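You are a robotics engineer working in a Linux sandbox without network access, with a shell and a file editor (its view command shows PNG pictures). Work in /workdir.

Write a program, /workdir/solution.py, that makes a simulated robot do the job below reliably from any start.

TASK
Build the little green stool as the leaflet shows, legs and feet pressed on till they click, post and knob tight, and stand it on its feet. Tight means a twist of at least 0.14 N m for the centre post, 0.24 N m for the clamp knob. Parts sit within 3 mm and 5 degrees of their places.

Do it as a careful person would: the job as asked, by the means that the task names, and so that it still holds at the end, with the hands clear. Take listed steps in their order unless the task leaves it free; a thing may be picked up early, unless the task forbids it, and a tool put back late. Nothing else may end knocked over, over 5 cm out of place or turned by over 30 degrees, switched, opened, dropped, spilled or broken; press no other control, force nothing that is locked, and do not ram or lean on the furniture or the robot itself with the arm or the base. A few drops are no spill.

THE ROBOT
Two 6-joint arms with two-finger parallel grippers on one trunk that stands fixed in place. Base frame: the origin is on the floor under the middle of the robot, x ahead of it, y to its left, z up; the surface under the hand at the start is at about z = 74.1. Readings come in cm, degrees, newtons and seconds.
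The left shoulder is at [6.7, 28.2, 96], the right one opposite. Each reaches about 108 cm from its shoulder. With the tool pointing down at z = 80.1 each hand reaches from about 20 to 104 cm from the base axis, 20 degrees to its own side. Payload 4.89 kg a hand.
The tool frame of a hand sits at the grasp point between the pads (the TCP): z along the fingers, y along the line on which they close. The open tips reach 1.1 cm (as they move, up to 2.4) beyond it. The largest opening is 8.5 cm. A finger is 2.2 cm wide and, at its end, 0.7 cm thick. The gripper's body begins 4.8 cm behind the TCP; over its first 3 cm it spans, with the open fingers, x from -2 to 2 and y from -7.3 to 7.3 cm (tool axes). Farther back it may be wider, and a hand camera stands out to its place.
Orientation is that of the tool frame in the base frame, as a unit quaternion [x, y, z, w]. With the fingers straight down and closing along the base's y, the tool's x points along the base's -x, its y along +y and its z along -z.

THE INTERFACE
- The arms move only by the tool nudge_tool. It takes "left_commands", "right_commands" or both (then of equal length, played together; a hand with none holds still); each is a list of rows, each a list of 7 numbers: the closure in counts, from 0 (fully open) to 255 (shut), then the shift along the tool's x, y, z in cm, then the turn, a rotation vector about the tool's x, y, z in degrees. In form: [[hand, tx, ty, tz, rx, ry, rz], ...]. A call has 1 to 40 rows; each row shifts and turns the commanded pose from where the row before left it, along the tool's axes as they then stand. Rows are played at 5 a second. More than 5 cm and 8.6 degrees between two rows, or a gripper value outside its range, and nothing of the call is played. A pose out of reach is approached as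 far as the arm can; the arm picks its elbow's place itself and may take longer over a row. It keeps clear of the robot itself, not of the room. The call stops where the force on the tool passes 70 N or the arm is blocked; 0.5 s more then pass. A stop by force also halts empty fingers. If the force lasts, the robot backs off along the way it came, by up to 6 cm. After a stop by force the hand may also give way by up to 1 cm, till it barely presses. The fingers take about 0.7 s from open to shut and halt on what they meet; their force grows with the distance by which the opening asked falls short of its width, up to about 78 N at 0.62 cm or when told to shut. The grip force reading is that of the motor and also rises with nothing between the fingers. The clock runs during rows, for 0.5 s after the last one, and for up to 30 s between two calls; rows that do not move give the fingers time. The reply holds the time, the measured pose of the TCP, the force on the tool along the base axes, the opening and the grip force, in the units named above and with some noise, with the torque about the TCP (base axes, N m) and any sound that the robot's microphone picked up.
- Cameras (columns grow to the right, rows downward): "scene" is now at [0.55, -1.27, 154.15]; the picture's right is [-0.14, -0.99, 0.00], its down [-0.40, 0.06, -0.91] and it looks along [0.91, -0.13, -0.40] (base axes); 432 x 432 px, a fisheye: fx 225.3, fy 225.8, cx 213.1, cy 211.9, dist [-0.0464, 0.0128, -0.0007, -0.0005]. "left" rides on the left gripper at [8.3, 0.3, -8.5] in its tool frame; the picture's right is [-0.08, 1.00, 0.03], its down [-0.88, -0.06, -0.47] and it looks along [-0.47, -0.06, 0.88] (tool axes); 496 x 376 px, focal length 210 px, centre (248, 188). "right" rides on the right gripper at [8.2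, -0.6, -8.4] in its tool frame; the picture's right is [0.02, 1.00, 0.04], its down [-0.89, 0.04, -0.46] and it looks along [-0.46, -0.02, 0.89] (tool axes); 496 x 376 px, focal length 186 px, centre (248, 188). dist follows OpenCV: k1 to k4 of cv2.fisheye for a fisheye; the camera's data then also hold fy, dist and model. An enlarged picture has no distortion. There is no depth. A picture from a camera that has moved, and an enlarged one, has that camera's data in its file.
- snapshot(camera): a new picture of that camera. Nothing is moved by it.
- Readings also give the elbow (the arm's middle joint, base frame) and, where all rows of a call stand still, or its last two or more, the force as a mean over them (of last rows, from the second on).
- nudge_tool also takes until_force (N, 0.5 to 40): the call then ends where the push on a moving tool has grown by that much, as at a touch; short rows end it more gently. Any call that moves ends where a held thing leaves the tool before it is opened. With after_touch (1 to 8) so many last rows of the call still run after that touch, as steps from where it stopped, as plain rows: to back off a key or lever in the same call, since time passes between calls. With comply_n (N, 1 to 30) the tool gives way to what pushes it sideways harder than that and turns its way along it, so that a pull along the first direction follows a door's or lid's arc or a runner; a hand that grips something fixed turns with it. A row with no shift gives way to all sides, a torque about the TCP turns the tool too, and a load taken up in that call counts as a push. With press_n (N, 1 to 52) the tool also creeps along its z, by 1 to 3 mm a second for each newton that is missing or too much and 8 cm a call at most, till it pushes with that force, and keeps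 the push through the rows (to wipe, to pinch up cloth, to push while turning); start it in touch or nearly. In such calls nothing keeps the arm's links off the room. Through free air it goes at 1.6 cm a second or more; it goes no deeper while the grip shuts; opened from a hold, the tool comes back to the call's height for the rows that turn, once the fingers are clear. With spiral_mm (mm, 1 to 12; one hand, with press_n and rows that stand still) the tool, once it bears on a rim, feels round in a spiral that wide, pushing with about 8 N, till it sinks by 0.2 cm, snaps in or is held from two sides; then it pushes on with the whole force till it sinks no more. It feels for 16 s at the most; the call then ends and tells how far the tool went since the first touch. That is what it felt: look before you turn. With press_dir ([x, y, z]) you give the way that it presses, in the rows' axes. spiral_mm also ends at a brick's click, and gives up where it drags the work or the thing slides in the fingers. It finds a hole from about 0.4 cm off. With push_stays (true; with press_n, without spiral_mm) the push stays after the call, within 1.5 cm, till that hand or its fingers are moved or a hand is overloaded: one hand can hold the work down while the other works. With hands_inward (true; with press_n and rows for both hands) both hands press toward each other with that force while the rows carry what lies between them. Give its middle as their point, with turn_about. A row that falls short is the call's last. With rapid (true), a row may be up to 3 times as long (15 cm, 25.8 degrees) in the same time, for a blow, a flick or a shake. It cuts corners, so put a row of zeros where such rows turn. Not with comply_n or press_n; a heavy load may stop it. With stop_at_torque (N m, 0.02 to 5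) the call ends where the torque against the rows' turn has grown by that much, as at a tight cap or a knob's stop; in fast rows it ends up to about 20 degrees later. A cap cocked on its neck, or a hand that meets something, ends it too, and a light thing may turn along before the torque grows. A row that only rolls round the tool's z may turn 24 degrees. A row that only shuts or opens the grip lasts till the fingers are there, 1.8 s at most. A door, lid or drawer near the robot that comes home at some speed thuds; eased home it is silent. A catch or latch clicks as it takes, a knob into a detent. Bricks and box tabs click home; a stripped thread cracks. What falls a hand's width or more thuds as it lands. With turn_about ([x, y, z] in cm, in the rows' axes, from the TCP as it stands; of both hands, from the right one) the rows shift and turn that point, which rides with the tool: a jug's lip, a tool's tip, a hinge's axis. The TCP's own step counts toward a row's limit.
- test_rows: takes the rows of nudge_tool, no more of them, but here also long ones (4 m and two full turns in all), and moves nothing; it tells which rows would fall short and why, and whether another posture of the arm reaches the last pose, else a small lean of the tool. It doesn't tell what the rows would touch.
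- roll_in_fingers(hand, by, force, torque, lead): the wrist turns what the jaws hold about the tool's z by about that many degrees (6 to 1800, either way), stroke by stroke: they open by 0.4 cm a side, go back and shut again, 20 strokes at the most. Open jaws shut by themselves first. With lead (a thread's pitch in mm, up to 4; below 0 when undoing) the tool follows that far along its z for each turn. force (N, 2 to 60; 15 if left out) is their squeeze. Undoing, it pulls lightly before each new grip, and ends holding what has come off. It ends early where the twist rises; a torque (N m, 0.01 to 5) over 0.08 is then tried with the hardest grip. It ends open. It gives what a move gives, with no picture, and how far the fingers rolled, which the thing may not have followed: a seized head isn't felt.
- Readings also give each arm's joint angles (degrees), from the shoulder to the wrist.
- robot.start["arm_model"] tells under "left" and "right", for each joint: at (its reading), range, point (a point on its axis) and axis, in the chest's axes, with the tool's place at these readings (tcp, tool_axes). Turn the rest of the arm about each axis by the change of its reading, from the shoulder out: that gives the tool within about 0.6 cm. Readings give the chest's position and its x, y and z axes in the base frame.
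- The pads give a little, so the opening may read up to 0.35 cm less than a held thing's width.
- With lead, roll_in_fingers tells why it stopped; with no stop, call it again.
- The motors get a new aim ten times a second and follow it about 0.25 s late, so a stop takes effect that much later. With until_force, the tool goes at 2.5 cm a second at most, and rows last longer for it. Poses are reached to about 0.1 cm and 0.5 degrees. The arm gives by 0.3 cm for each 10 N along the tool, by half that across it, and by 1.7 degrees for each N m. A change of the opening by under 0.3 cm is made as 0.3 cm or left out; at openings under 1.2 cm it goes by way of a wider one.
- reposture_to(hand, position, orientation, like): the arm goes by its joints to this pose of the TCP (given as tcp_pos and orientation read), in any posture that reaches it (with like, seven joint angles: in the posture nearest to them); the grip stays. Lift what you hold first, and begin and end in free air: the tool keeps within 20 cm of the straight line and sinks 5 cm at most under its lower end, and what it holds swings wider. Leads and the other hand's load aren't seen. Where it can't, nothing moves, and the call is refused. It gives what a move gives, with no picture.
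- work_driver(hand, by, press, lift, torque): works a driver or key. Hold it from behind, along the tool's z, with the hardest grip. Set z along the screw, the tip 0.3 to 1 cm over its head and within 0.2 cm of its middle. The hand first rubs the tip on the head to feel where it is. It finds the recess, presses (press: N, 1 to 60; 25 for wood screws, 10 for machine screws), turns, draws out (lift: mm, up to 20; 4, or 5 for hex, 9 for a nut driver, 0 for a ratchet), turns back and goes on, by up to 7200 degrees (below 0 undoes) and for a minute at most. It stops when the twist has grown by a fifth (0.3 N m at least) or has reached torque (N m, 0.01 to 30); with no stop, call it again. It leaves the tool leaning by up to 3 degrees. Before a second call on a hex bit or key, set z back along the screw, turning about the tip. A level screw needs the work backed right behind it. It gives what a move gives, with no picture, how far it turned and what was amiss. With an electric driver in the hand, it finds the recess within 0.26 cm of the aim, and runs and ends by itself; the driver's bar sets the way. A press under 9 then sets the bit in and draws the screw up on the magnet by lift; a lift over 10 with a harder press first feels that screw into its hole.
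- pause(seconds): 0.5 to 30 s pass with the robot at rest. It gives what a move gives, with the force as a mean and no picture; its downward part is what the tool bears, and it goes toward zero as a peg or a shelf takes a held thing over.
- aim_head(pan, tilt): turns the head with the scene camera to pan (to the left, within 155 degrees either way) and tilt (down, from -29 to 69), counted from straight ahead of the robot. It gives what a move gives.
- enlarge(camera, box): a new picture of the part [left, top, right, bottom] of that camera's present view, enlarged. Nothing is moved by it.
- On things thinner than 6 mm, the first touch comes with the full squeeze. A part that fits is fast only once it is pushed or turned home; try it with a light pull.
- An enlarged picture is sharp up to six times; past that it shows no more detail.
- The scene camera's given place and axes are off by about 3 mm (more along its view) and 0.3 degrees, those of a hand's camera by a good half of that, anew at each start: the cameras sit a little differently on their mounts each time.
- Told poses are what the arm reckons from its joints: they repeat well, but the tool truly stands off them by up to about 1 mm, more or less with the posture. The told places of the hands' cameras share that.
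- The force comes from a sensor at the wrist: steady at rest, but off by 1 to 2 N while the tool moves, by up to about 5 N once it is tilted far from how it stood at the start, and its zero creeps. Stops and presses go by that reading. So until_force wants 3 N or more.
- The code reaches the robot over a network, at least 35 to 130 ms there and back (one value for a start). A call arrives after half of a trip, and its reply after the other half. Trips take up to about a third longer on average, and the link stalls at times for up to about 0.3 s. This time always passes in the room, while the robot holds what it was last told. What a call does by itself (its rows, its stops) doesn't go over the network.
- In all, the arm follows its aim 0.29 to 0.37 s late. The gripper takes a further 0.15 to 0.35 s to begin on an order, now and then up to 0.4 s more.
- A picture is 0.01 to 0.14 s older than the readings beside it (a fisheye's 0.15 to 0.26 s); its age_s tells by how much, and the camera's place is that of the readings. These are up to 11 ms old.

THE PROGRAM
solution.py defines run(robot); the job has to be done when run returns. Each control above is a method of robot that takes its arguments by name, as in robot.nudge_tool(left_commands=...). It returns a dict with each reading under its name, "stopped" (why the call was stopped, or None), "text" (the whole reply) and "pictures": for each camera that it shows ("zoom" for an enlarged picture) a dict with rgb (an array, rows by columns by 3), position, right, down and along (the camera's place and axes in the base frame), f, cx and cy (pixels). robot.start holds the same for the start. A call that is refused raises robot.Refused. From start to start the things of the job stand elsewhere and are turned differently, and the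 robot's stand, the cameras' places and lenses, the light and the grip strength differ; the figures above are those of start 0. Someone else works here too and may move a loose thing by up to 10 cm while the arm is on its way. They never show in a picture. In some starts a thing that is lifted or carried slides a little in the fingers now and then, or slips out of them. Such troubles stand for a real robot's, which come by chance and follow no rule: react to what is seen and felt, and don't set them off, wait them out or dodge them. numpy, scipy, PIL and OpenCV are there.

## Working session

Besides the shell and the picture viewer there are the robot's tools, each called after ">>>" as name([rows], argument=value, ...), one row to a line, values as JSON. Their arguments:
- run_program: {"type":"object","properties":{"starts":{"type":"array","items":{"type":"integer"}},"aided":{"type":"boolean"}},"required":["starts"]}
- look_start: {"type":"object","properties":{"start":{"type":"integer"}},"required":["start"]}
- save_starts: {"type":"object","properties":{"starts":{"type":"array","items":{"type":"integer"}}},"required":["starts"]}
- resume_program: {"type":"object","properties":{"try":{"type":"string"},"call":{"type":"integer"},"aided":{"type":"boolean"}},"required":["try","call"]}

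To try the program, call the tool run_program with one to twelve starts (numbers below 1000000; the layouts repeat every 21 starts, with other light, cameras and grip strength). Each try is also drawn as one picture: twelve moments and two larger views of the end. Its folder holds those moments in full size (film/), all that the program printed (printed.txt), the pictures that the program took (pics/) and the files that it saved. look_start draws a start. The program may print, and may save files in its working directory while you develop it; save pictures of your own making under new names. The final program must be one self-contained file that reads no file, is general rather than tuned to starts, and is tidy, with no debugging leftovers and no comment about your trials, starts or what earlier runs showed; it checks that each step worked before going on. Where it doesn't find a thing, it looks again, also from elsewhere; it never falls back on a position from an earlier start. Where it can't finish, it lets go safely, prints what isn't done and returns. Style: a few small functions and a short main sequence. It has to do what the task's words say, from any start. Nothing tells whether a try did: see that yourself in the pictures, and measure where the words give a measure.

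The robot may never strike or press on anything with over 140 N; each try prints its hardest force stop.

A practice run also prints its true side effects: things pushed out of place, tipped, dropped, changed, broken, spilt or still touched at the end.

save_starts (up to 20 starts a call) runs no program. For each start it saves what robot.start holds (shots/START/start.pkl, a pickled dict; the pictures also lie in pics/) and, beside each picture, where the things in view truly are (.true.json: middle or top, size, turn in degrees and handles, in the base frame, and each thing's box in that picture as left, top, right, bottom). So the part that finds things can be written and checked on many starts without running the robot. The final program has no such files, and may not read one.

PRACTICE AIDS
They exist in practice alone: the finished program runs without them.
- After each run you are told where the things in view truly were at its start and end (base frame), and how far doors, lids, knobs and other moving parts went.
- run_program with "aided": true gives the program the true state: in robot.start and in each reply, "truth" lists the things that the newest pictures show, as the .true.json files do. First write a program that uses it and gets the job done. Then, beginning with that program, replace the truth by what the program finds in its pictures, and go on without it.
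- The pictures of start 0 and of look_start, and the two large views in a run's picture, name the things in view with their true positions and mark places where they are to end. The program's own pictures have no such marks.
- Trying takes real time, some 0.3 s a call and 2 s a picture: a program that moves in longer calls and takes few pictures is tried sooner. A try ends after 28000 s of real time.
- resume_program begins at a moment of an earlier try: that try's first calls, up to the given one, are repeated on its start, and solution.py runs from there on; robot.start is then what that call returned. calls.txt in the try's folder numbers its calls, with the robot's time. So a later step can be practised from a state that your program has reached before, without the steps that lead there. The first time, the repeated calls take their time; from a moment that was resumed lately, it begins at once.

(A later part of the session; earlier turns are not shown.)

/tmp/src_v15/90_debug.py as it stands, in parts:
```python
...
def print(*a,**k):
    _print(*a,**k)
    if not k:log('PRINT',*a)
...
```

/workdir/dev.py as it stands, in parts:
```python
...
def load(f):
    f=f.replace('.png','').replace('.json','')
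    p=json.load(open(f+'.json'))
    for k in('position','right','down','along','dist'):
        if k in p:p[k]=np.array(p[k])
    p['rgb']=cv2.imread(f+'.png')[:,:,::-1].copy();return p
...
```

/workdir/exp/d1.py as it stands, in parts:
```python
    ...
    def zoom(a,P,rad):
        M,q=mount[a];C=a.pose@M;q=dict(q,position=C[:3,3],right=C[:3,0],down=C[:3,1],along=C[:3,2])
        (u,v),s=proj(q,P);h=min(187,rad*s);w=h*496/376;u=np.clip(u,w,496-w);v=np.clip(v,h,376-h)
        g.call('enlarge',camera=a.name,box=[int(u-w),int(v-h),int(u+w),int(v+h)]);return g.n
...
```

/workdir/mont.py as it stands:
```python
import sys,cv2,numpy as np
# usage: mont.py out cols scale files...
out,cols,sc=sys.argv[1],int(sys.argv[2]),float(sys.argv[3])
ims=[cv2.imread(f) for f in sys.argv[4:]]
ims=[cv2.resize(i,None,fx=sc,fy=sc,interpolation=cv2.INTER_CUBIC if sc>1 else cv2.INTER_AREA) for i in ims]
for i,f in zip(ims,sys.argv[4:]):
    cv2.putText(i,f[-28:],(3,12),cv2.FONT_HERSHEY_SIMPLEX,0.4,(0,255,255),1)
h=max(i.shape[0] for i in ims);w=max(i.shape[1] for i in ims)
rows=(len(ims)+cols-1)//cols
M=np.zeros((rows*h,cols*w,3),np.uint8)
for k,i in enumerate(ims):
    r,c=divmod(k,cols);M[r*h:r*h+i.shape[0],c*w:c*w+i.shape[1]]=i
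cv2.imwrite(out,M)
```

View /tmp/m.png

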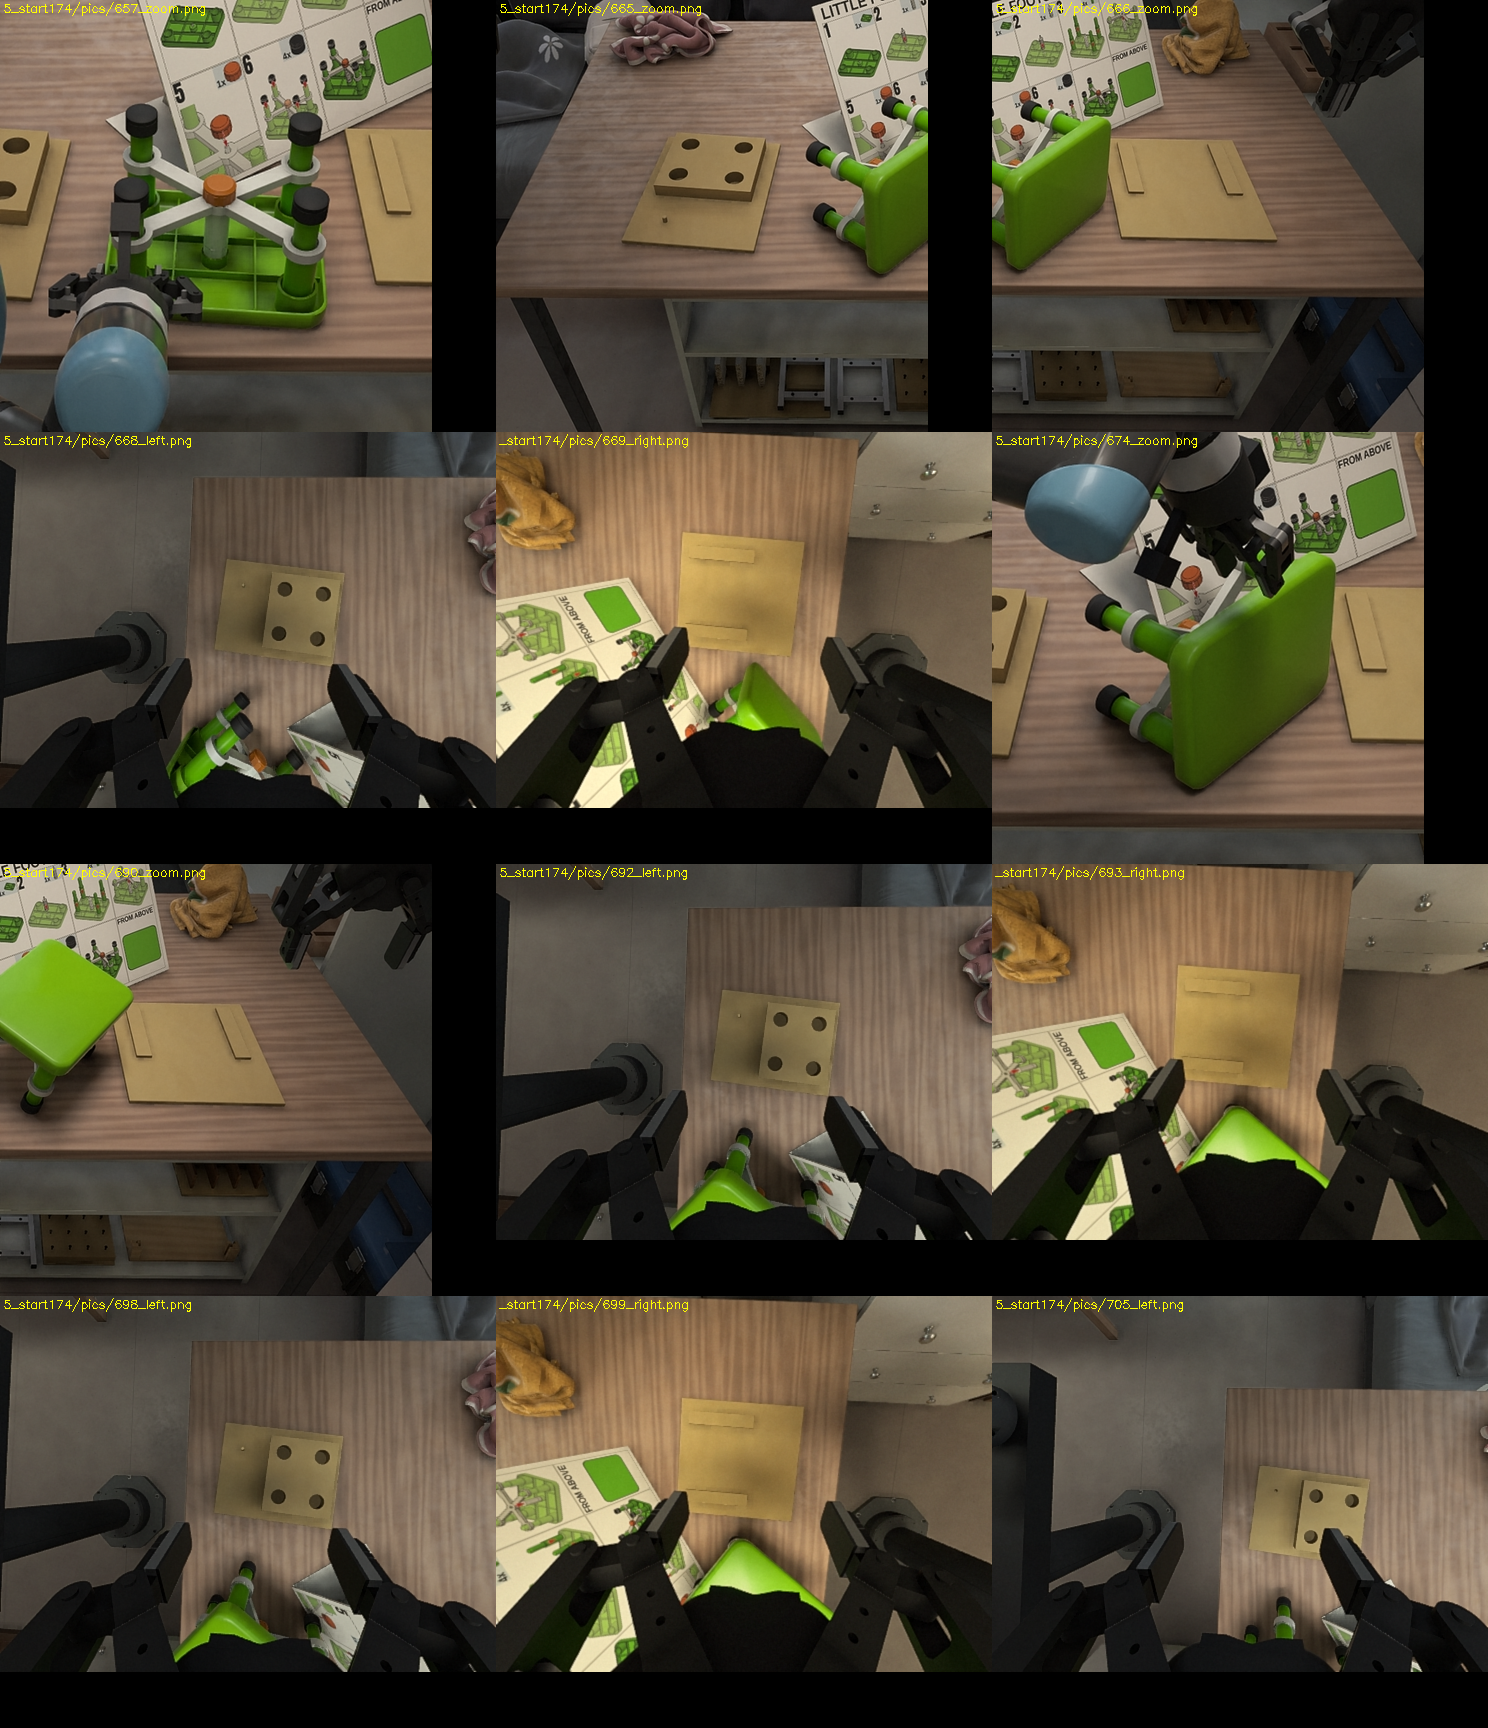

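View /tmp/m2.png

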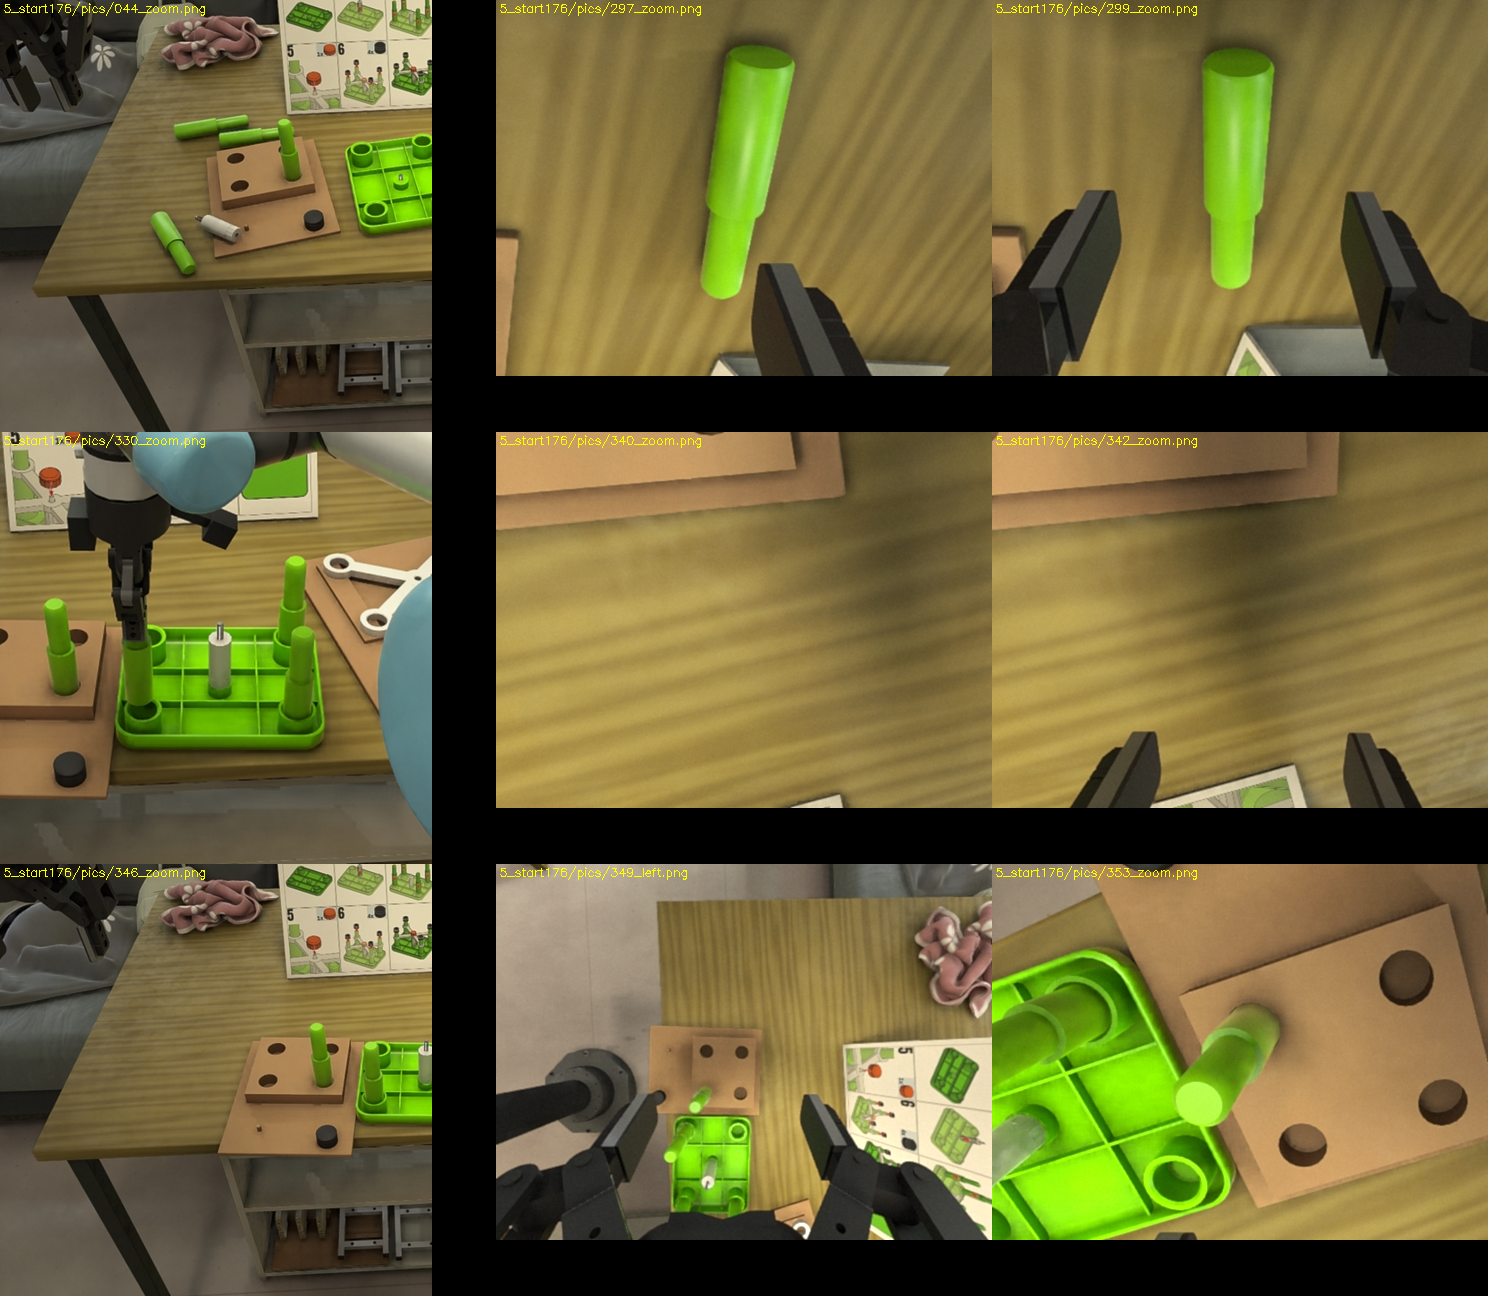

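```bash
cd /workdir && python - <<'E'
import json,glob
for r in ('174','176'):
    out=[]
    for f in sorted(glob.glob(f'runs/075_start{r}/pics/*zoom.json')):
        j=json.load(open(f))
        p=j.get('position')
        if p and p[2]>145: out.append(f[-13:-10])
    print(r,' '.join(out))
E
P=runs/075_start176/pics;  python mont.py /tmp/m2.png 4 0.8 $P/112_zoom.png $P/136_zoom.png $P/244_zoom.png $P/287_zoom.png $P/309_zoom.png $P/314_zoom.png $P/323_zoom.png $P/330_zoom.png $P/346_zoom.png $P/622_zoom.png $P/708_zoom.png $P/731_zoom.png
```

```text
174 006 007 029 030 041 044 045 086 091 103 108 111 120 180 185 195 200 202 225 229 240 244 246 269 274 284 288 290 308 309 327 331 342 346 348 370 373 375 395 398 401 410 499 502 504 534 537 539 577 578 598 601 603 633 636 638 657 665 666 674 689 690 695 696 701 702
176 006 007 029 030 041 044 045 085 090 101 106 109 112 113 118 123 126 136 223 227 238 242 244 266 270 281 285 287 309 313 323 328 330 346 347 365 368 370 391 394 396 416 419 422 431 523 526 528 560 563 565 600 603 605 622 623 628 629 635 636 641 642 659 677 680 682 699 708 709 716 731 732
```

View /tmp/m2.png

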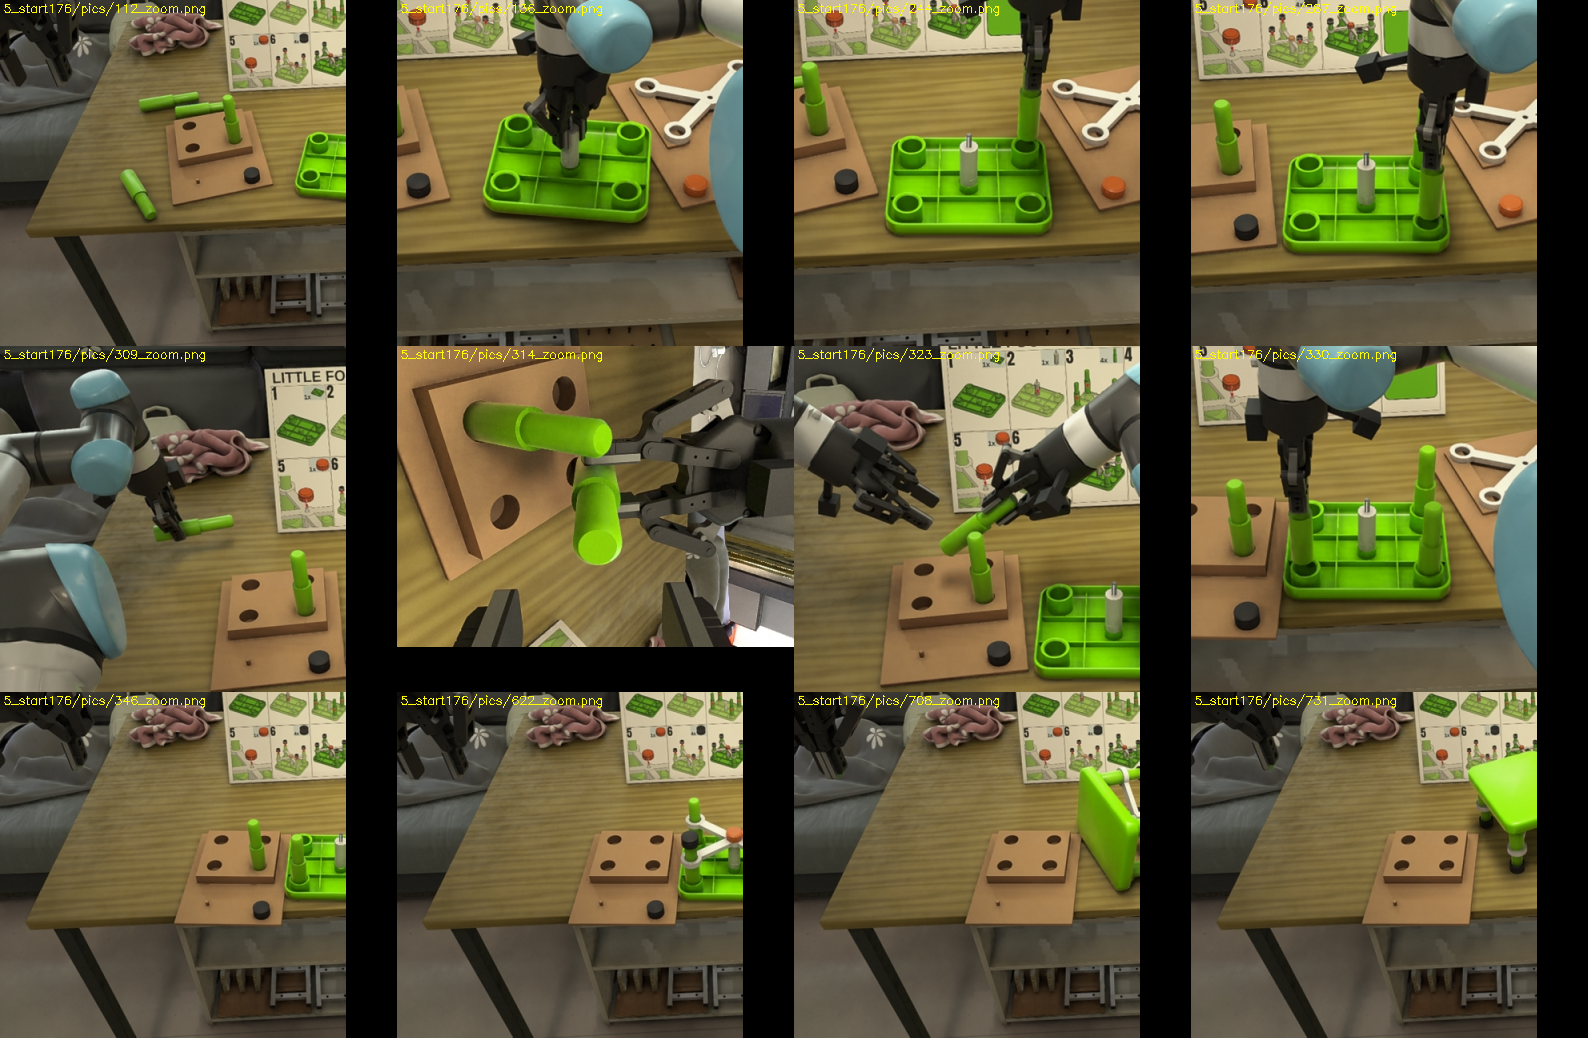

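```bash
cd /workdir && cat src/70_bench.py src/50_survey.py
```

```text
# ---------------------------------------------------------------- the bench

VANTAGES = (82, 24, 108), (70, 34, 112), (88, 17, 112)
ROUGH = (2, 2, 1, 0, 0, 5)
BERTH = 11  # A thing may have been moved by nearly this much since it was seen.


class Bench:
    """What is known of the table and the things on it, and the looks that keep it up to date."""

    def __init__(self, rig):
        rig.call('aim_head', pan=0, tilt=42)
        self.rig, self.arms, self.vantages = rig, rig.arms, itertools.cycle(VANTAGES)
        self.scene, self.eyes = Camera(rig, 'scene'), {arm: Camera(rig, arm.name, arm) for arm in rig.arms}
        self.centre, self.table = np.array([82.0, -7.0, 75.0]), 74.1
        self.seat, self.fixed, self.loose, self.snags = Part('seat', pose(self.centre), 1.0), [], [], []
        self.calibrated, self.tight, self.stray, self.teetering = False, set(), None, []

    @property
    def others(self):
        return self.fixed + self.loose

    @property
    def things(self):
        return self.others + [self.seat] * all(load.kind != 'seat' for load in self.loads)

    @property
    def loads(self):
        return [arm.held.carried(arm.pose) for arm in self.arms if arm.held]

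    def lift(self, arm, T):
        """How far a pose has to be raised for the arm and its load to pass well clear of all things."""
        load = arm.held.carried(T).solids() if arm.held else []
        balls = np.vstack([arm.balls(T, arm.width)] + [np.insert(body[::3], 3, 0, axis=1) for body in load])
        floor = self.table + (4 if self.fixed else 17)
        tops = np.vstack([body for part in self.things if part.kind != 'leaflet' for body in part.solids()])
        tops = tops[tops[:, 2] > floor]
        beyond = np.linalg.norm(balls[:, None, :2] - tops[:, :2], axis=2) - balls[:, 3:] - BERTH
        heights = (tops[:, 2] - (1.2 if load else 0.4) * np.maximum(beyond, 0)).max(1, initial=floor)
        lack = (heights + 2.5 - balls @ (0, 0, 1, -1)).max()
        return lack * (lack > 0.5)

    def travel(self, goals):
        goals = {arm: goal for arm, goal in goals.items() if np.abs(arm.pose - goal).max() > 0.2}
        if goals:
            self.rig.play({arm: arm.travel_rows(goal, self.lift) for arm, goal in goals.items()})
        for arm, goal in goals.items():
            arm.check(goal)

    def go(self, arm, goal):
        """Takes one hand to a pose, with the other out of its way."""
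        if apart(arm.pose, goal) < 3 and np.abs(arm.pose - goal)[:3, :3].max() < 0.25:
            return arm.move(goal)
        self.travel({arm.other: arm.other.rest})
        self.travel({arm: goal})

    def park(self):
        self.travel({arm: arm.rest for arm in self.arms})

    def overview(self, vantage):
        """Views of the whole table, from the head and from both hands."""
        (x, y, z), middle = vantage, self.centre[1]
        lookouts = {arm: arm.drawn_in(pose([x, middle + y * arm.side, z], frame(0.45 * arm.side * Y - Z, arm.side * Y)))
                    for arm in self.arms}
        self.travel({arm: lookouts[arm] if arm.held else arm.rest for arm in self.arms})
        views = [self.scene.look(self.loads, [80, middle + 27 * arm.side, self.table], 33) for arm in self.arms]
        for arm in self.arms:
            arm.width = arm.width if arm.held else OPEN
        self.travel(lookouts)
        return views + [eye.look(self.loads) for eye in self.eyes.values()]

    def circle(self, point, *window):
        """Views of a point from all round."""
        views = []
        for arm, yaws in zip(self.arms, ((70, -70), (-110, 0, 110))):
            for yaw in yaws:
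                self.go(arm, arm.drawn_in(pose(point, turn(Z, yaw)) @ pose([-6, 0, 20 if yaw else 26], DOWN)))
                views.append(self.eyes[arm].look((), *window))
        return views

    def feel_table(self):
        """The table's height, from a touch on one of the seat's sockets."""
        obstacles = Obstacles(self.others)
        poses = [pose(self.seat.point([*socket, 3.6]) + TIPS * Z, turn(Z, yaw) @ DOWN)
                 for socket in SOCKETS for yaw in range(0, 360, 30)]
        arm, T = cheapest([(np.linalg.norm(T[:3, 3] - arm.base) / 20, arm, T) for T in poses for arm in self.arms],
                          lambda arm, T: obstacles.arm_cost(arm, [T, backed(T, 3)], 3), 'touch the seat')
        arm.width = 3.0
        self.go(arm, backed(T, 2.5))
        if not arm.feel(backed(T, -1.2), 5, 0.2):
            raise Failed('the seat was not felt where it was seen')
        height = self.table + arm.pose[2, 3] - T[2, 3] - 0.1
        arm.move(backed(T, 9))
        if apart(self.seat.pose, self.review_seat(arm).pose) > 0.9:
            raise Failed('the seat was moved before it was felt')
        return height

    def calibrate(self):
        """Finds the seat, and by it the parts' size, the table's height and the cameras' errors."""
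        views = self.overview(next(self.vantages))
        guesses = Survey(views, self.table, 1.0).guesses('seat')
        if not guesses:
            raise Failed('the seat is not to be seen')
        seat = fit(guesses[0][1], views, ROUGH, 1.5, calibrate=True)
        views += self.circle(seat.middle)
        seat = fit(seat, views, ROUGH, calibrate=True)
        if seat.quality < 0.5:
            raise Failed('the views of the seat do not agree')
        self.seat, self.centre, self.table = seat, self.centre if self.fixed else seat.middle, seat.pose[2, 3]
        self.survey(VANTAGES[0])
        self.table = seat.pose[2, 3] = self.feel_table()
        self.seat = fit(seat, views, ON_TABLE, 0.6, calibrate=True)
        self.survey(VANTAGES[0])
        self.teetering = [part for part in self.loose for thing in self.fixed if teeters(part, thing)]
        self.calibrated = True

    def survey(self, vantage=None):
        """Finds everything on the table anew."""
        search = Survey(self.overview(vantage or next(self.vantages)), self.table, self.seat.scale)
        self.seat = search.find_seat(self.seat)
        if not self.calibrated:
            with search.without([self.seat]):
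                self.fixed = search.surroundings(self.centre)
        self.loose = search.find_loose(self.seat, self.fixed, [load.kind for load in self.loads])

    def take_stock(self):
        """Finds everything anew. A part that is due, but not plainly seen on the table, is sought on the seat."""
        self.survey()
        seat, kind = self.seat, self.seat.due
        plain = [part for part in self.loose if part.quality > 0.22 and np.hypot(*(part.middle - seat.middle)[:2]) > 14]
        if kind and not self.loads and sum(part.kind == kind for part in plain) < len(seat.vacant(kind)):
            views = self.circle(seat.centre, seat.point(5 * Z), 20)
            self.park()
            views.append(self.scene.look((), seat.point(5 * Z), 22))
            self.stray = Cloud(kind, views, seat, self.fixed + plain).find()
            if self.stray:
                self.loose = [part for part in self.loose if gap(part, self.stray) > 1.9] + [self.stray]

    def find(self, kind):
        """The loose parts of a kind, or only the stray one. They are looked for from several places if need be."""
        for _ in VANTAGES:
            parts = [part for part in self.loose if part.kind == kind]
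            if parts:
                return [self.stray] if self.stray in parts else parts
            self.survey()
        raise Failed(f'no {kind} is to be seen')

    def close_up(self, camera, part):
        """An enlarged view of a part, in which the other things of its colour are hidden."""
        radius = 2.3 + np.linalg.norm(np.vstack(part.bodies()) - part.centre, axis=1).max()
        others = self.others if part.kind == 'seat' else self.things + self.seat.fittings()
        alike = [other for other in others if other is not part and TINT.get(other.kind) is TINT[part.kind]]
        return camera.look(alike, part.centre, radius)

    def inspect(self, arm, part, grasp):
        """Two close looks at a part, on the way to taking it."""
        views, aside = [], backed(grasp, 14) @ pose(6 * Y * np.sign((arm.base - grasp[:3, 3]) @ grasp[:3, 1]))
        aside = arm.drawn_in(moved(aside, self.lift(arm, aside) * Z))
        for T in (aside, backed(grasp, 7.5)):
            self.go(arm, T)
            views.append(self.close_up(self.eyes[arm], part))
        seen = refined(part, views, 1.3)
        if fit(seen, views[1:], np.full(6, 0.02), 0.2).quality < 0.3:
            raise Failed(f'the {part.kind} is no longer where it was seen')
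        self.seat, *self.loose = (seen if known is part else known for known in [self.seat] + self.loose)
        return seen

    def review_load(self, arm, helpers=()):
        """Looks at how the load lies in the fingers."""
        load = arm.held.carried(arm.pose)
        views = [self.close_up(camera, load) for camera in (self.eyes[arm], self.scene, *helpers)]
        for view in views:
            view.lenient = load.kind == 'post'  # It is no longer white in the fingers' shade.
        margin = 0.19 if load.kind == 'post' else 0.06
        tilt, skew = (1, 0.1 + 10 * abs(arm.held.axis[1])) if load.kind in RODS else (0.3, 0.1)
        doubt = np.array((0.2, 0.2, 0.2, 2, 2, 2) if load.kind == 'brace' else (0.02, 0.12, 0.15, tilt, skew, 0))
        seen = fit(load, views, doubt, 0.8)
        for droop in (0, 20, -20, 40, -40, 60, -60):
            if not droop or (load.kind in RODS and seen.quality < 0.42):
                other = fit(arm.held.carried(arm.pose @ pose(axes=turn(Y, droop))), views, 7 * doubt, 2.2)
                seen = other if other.quality > seen.quality + margin + abs(droop) / 500 else seen
        if seen.quality > 0.32:
            arm.held = seen.carried(inverse(arm.pose))

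    def seat_views(self, arm):
        return [self.eyes[arm].look(self.loads), self.scene.look(self.loads, self.seat.centre, 18)]

    def review_seat(self, arm):
        """Looks at where the seat is now, past a hand and its load. It may have got onto an insert's edge."""
        views = self.seat_views(arm)
        seat = refined(settled(self.seat, self.table), views, 1.5)
        propped = fit(seat, views, (0.5, 0.5, 0.5, 2, 2, 2), 0.8)
        raised = propped.pose[2, 3] > seat.pose[2, 3] + 0.16 and angle(propped.axis, seat.axis) > 1.6
        if raised and propped.quality > seat.quality + 0.15:
            seat = propped
        if seat.quality < 0.3:
            raise Failed('the seat is no longer where it was seen')
        self.seat = seat
        return seat

# ---------------------------------------------------------------- finding things

CELL = 1 / 3
GRID = np.stack(np.meshgrid(np.arange(48, 124, CELL), np.arange(-84, 72, CELL)), axis=-1)
LYING = turn(Y, 90)
# The ways in which each kind may rest: its axes, the height of its middle over the table,
# the heights at which its colour shows, and the turns about the vertical to be tried.
RESTING = dict(
    seat=[(np.eye(3), 1.83, [1.8], range(0, 180, 6))],
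    block=[(np.eye(3), 1.55, [3.1], range(-40, 41, 5))],
    brace=[(np.eye(3), h, [h + 0.3], range(0, 180, 4)) for h in (1.0, 2.2)],
    leg=[(LYING, 1.9, [1.9], range(0, 180, 9))]
    + [(np.eye(3), h, [h - 3, h, h + 3, h + 5.5], [0]) for h in (7.6, 10.3)],
    post=[(LYING, 1.7, [1.7], range(0, 180, 15)), (np.eye(3), 3.8, [2, 4, 6], [0])],
    knob=[(np.eye(3), 1.4, [1.7], [0]), (LYING, 2.1, [2.1], range(0, 180, 30))],
    foot=[(np.eye(3), 1.6, [1.9], [0]), (LYING, 2.1, [2.1], range(0, 180, 30))])
TURNED_OVER = [(turn(X, 95.5), 9.0, [4, 9, 14], range(0, 360, 7)), (turn(Y, 95.5), 11.5, [4, 11, 18], range(0, 360, 7)),
               (turn(X, 180), 13.7, [14.5], range(0, 180, 6))]
ON_TABLE = (1.5, 1.5, 0.02, 0, 0, 5)


def ramp(value, low, high):
    return np.clip((value - low) / (high - low), 0, 1)


def likeness(colour, tint):
    """From 0 to 1, how well log colours, taken against the table's, match a part's."""
    red, green, blue = np.moveaxis(colour, -1, 0)
    if tint is WHITE:
        return np.minimum(ramp(blue - red, 0.1, 0.28), ramp(green, -0.25, 0.1))
    if tint is BLACK:
        return np.minimum(ramp(blue - red, 0.15, 0.33), ramp(-green, 0.1, 0.45))
    if tint is DARK:  # A hole is darker than what is round it, but not always than the table.
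        return ramp(cv2.morphologyEx(colour @ tint, cv2.MORPH_TOPHAT, np.ones((31, 31))), 0.3, 0.8)
    return ramp(colour @ tint, 0.4, 0.7)


def footprint(bodies, corner=GRID[0, 0], shape=GRID.shape[:2]):
    mask = np.zeros(shape, 'f4')
    for body in bodies:
        cv2.fillConvexPoly(mask, cv2.convexHull(np.int32((body[:, :2] - corner) / CELL * 8)), 1, shift=3)
    return mask


def template(part):
    """Counts a colour for the part inside its footprint, and against it in a band round that."""
    half = int(np.abs(np.vstack(part.bodies())[:, :2]).max() / CELL) + 6
    inside = footprint(part.bodies(), -half * CELL, (2 * half + 1,) * 2)
    band = np.abs(ndimage.distance_transform_edt(1 - inside) - 3) < 1.6
    return (inside / inside.sum() - 0.7 * band / band.sum()).astype('f4')


def seat_doubt(seat):
    """How far off the seat may be as it rests on the table, in its own axes."""
    up = np.abs(np.round(seat.pose[2, :3]))
    return np.append(1.5 - 1.48 * up, 8 * up + 0.5 * (1 - up[2]))


def settled(seat, table):
    """The seat or stool, brought to rest on the table on the face that is nearest to being down."""
    up = np.round(seat.pose[2, :3] / np.abs(seat.pose[2, :3]).max() * 0.51)
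    up = seat.pose[:3, :3] @ (up - 0.096 * Z * (up[2] == 0))
    level = seat.carried(pose(seat.centre, turn(np.cross(up, Z), angle(up, Z))) @ pose(-seat.centre))
    return level.carried(pose((table - np.vstack(level.solids())[:, 2].min()) * Z))


def stud_shows(post, views):
    """How strongly the views show a grey, ridged stud at the post's upper end."""
    line, total = post.point(np.outer(np.linspace(7.0, 8.7, 20), Z)), 0.0
    for view in views:
        aside = 0.7 * unit(np.cross(post.axis, post.middle - view.told[:3, 3]))
        pixels = view.project(np.array([line - aside, line, line + aside]))
        colour = np.log(view.sample(view.rgb, pixels) + 8)
        sign = colour @ (-1, 0, 1) + 2 * np.abs(np.gradient(colour[..., 1], axis=1))
        shown = view.sample(view.clear * (1 - view.cover(post.bodies())), pixels).min(0)
        total += shown @ np.clip((sign[1] - sign[::2]).min(0), 0, 0.4)
    return total


def unevenness(cap, views):
    """How uneven the top of a knob or foot looks in each close view that faces it. Its closed end is plain."""
    spots = np.array([(x, y, 1) for x in range(-12, 13) for y in range(-12, 13) if np.hypot(x, y) < 12])
    found = []
    for view in views:
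        pixels = view.project(cap.point(spots * (0.1, 0.1, LENGTH[cap.kind] - 0.05)))[None]
        faced = angle(view.told[:3, 3] - cap.middle, cap.axis) < 55
        if faced and np.ptp(pixels, axis=1).max() > 17 and view.sample(view.clear, pixels).min() > 0.9:
            shade = np.log(view.sample(view.rgb, pixels)[0].mean(1) + 8)
            found.append(np.std(shade - spots @ np.linalg.pinv(spots) @ shade))
    return found


def wrong_way_round(part, views):
    if part.kind in CAPS:
        return min(unevenness(part, views), default=0) > 0.2 or max(unevenness(part.reversed(), views), default=1) < 0.1
    return part.kind == 'post' and stud_shows(part.reversed(), views) > stud_shows(part, views)


def refined(part, views, reach=1.2):
    """A loose part fitted to the views, whichever way round or up suits them."""
    kind = part.kind
    if kind in ('seat', 'leaflet', 'block'):
        return fit(part, views, seat_doubt(part), reach)
    doubt = (5, 5, 5) if kind == 'brace' else (8, 8, 0) if kind in RODS else (15, 15, 0)
    ways = [part, part.reversed()] if kind == 'leg' else [part]
    if kind in CAPS:
        others = [turn(Z, yaw) @ LYING for yaw in range(0, 180, 45)] if part.upright else [np.eye(3)]
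        ways += [part.at(pose(part.middle, axes) @ pose(-Z * LENGTH[kind] / 2)) for axes in others]
    if kind == 'leg' and part.upright:  # Its lower end may be sunk in a hole.
        views = [copy.copy(view) for view in views]
        for view in views:
            view.hide([part.middle + lathe((2, -7.5), (2, -4.2))])
    best = max((fit(way, views, (1, 1, 1, *doubt), reach) for way in ways),
               key=lambda way: way.quality + 0.1 * way.upright)
    if wrong_way_round(best, views):
        return fit(best.reversed(), views, (1, 1, 1, *doubt), 0.5)
    return best


def gap(a, b):
    """The least distance between two parts' axes."""
    a, b = (p.point(np.outer(np.linspace(0.1, 0.9, 12), Z) * LENGTH[p.kind]) for p in (a, b))
    return np.linalg.norm(a[:, None] - b, axis=2).min()


def teeters(leg, block):
    """Whether this is a leg that lies along the very edge of the block's base."""
    if (leg.kind, block.kind) != ('leg', 'block') or leg.upright:
        return False
    leg, base = leg.carried(inverse(block.pose)), block.scale * SOLID['block'][1][:, :2]
    inside = np.ptp(base, axis=0) / 2 - np.abs(leg.point(6 * Z)[:2] - base.mean(0))
    return -0.6 < inside.min() < 1.2 and abs(leg.axis[inside.argmin()]) < 0.5


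class Survey:
    """Views of the table from several places, and the search in them."""

    def __init__(self, views, table, scale):
        self.views, self.table, self.scale, self.colours = views, table, scale, []
        for view in views:
            colour = np.log(view.rgb + 8)
            level, seen = (image[90:-75, 45:-75] for image in self.level(view, colour, 0))
            self.colours.append(colour - np.median(level[seen] if seen.any() else colour[0], axis=0))

    def level(self, view, image, height):
        """A view's image as a map of a plane above the table, and where the view sees that plane."""
        pixels = view.project(np.dstack([GRID, np.full(GRID.shape[:2], self.table + height)]))
        return view.sample(image, pixels), view.sample(view.clear, pixels) > 0.99

    def agreed(self, images, heights):
        """A map of the least that the views' images show at these heights."""
        levels = [self.level(view, image, h) for view, image in zip(self.views, images) for h in heights]
        return np.min([np.where(seen, image, 2) for image, seen in levels], axis=0) % 2

    def guesses(self, kind, known=(), more=()):
        """Rough poses at which all views show the kind's colour in its shape, the best first."""
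        images, found, scale = [likeness(colour, TINT[kind]) for colour in self.colours], [], self.scale
        tops = {part.kind: footprint(part.bodies() if part.kind == 'table' else part.solids()[:1]) for part in known}
        low = sum(cv2.erode(tops.get('table', np.ones(GRID.shape[:2])), np.ones((rows, 5))) / 2 for rows in (1, 45))
        low = low * ramp(GRID[..., 0], 122, 110) * (1 - tops.get('leaflet', 0))
        high = cv2.dilate(tops.get('block', 0) + tops.get('seat', 0 * low), np.ones((9, 9)))
        for (axes, middle, heights, yaws), (rise, allowed) in itertools.product([*RESTING[kind], *more],
                                                                                ((0, low), (2, high))):
            if not allowed.any() or rise and middle > 7:
                continue
            shown = self.agreed(images, np.add(heights, rise))
            parts = [Part(kind, pose(axes=turn(Z, yaw) @ axes) @ pose(-Z * LENGTH[kind] / 2 * scale), scale)
                     for yaw in yaws]
            scores = np.array([cv2.filter2D(shown, -1, template(p), borderType=cv2.BORDER_CONSTANT) for p in parts])
            best = cv2.GaussianBlur(scores.max(0), (0, 0), 0.7)
            for i, j in np.argwhere((best * allowed > 0.22) & (best == ndimage.maximum_filter(best, 7))):
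                part = parts[scores[:, i, j].argmax()]
                found.append((best[i, j] * min(allowed[i, j], 1),
                              part.carried(pose([*GRID[i, j], self.table + middle + rise]))))
        return sorted(found, key=lambda guess: -guess[0])

    def sweep(self, kind, near, xs, ys, yaws, rate):
        """A flat, four-sided thing: the pose at which the steps in colour across its edges rate best."""
        corners = SHAPE[kind][0]
        sides = np.roll(corners, -1, axis=0) - corners
        edge = corners + sides * np.linspace(0.04, 0.96, 20)[:, None, None]
        inward = unit(np.roll(sides, -1, axis=0))
        pairs = np.concatenate([edge + 0.8 * inward, edge - 1.0 * inward]).reshape(-1, 3)
        places, rated = box(near[0] + np.array(xs), near[1] + np.array(ys), [self.table]), []
        for yaw in yaws:
            score = 0
            for view, colour in zip(self.views, self.colours):
                pixels = view.project(places[:, None] + pairs @ turn(Z, yaw).T)
                inner, outer = np.split(view.sample(np.dstack([colour, view.clear]), pixels), 2, axis=1)
                score += rate((inner - outer)[..., :3] * (inner[..., 3:] + outer[..., 3:] > 1.98))
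            rated.append((score.max(), yaw, score.argmax()))
        _, yaw, index = max(rated)
        return Part(kind, pose(places[index], turn(Z, yaw)), 1.0)

    def surroundings(self, centre):
        """The leaflet, the table and the two cardboard inserts: the flat tray and the block with holes."""
        def lighter(steps):
            return np.clip(steps @ (-0.6, 0, 1.4), -0.1, 0.3).mean(1)

        def warmer(steps):
            return np.clip(steps @ (1.6, 0, -1.2), -0.2, 0.4).mean(1)

        def different(steps):
            steps = np.clip(steps @ np.array([(1, -1, 0), (0, 0.25, 0), (0, -0.7, 0.7)]).T, -0.05, 0.05)
            return np.linalg.norm(steps.mean(1), axis=1) + 0.5 * np.linalg.norm(steps, axis=2).mean(1)

        leaflet = self.sweep('leaflet', centre, range(10, 30), range(-15, 16), range(-21, 22, 3), lighter)
        leaflet = refined(leaflet, self.views, 2.0)
        table = self.sweep('table', leaflet.point(-44 * X), range(-7, 8), range(-12, 13), range(-16, 17), warmer)
        self.hide([leaflet])
        block = self.find('block', 1, [table])
        side = -1 if block and block[0].middle[1] < centre[1] else 1
        tray = self.sweep('tray', table.point([20, -32 * side, 0]), range(-10, 12), range(-10, 11), range(-30, 31, 4),
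                          different)
        return [leaflet, table, tray] + block

    def hide(self, parts):
        for view in self.views:
            view.hide([body for part in parts for body in part.bodies()])

    @contextlib.contextmanager
    def without(self, parts):
        """Hides these parts for a while."""
        shown = [view.clear for view in self.views]
        self.hide(parts)
        yield
        for view, clear in zip(self.views, shown):
            view.clear = clear

    def find_seat(self, last):
        """The seat with all that is fitted to it: where it was last, or else anywhere."""
        seat = refined(last, self.views, 1.5)
        if seat.quality < 0.5:
            whole = last.due is None
            ways = [last.at(pose(guess.middle, turn(Z, yaw)) @ moved(guess.pose, -guess.middle))
                    for _, guess in self.guesses('seat', more=TURNED_OVER * whole)[:8] for yaw in (0, 180)]
            ways = [refined(way, self.views, 2.0) for way in ways if whole or way.pose[:3, 0] @ last.pose[:3, 0] > 0]
            seat = max([seat] + ways, key=lambda way: way.quality)
        if seat.quality < 0.3:
            raise Failed('the seat is not to be seen')
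        return seat

    def find(self, kind, count, known, places=()):
        """Up to count things of this kind, on the table or at these places. They are hidden from the further search."""
        if not count:
            return []
        guesses = self.guesses(kind, known)[:4 * count + 5] + [(0.22, Part(kind, T, self.scale)) for T in places]
        fitted, found = [(score, refined(part, self.views)) for score, part in guesses], []
        for score, part in sorted(fitted, key=lambda pair: -pair[0] * pair[1].quality):
            if len(found) < count and all(gap(part, other) > 1.9 for other in found):
                part = refined(part, self.views, 0.6) if found else part
                part.quality *= score
                if part.quality > 0.1:
                    found.append(part)
                    self.hide([part] * (kind != 'block'))
                    part.pose = moved(part.pose, max(self.table - np.vstack(part.solids())[:, 2].min(), 0) * Z)
        return found

    def find_loose(self, seat, fixed, held):
        """The parts that are neither fitted nor held. What else has their colour is hidden from the search."""
        found = []
        self.hide(seat.fittings())
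        for kind in ('brace', 'leg', 'post', 'knob', 'foot'):
            with self.without(found + [part for part in fixed + [seat] if TINT.get(part.kind) is TINT[kind]]):
                found += self.find(kind, len(seat.vacant(kind)) - held.count(kind), fixed + [seat],
                                   [seat.place(at) for at in seat.vacant(kind) if kind == seat.due])
        return found
```

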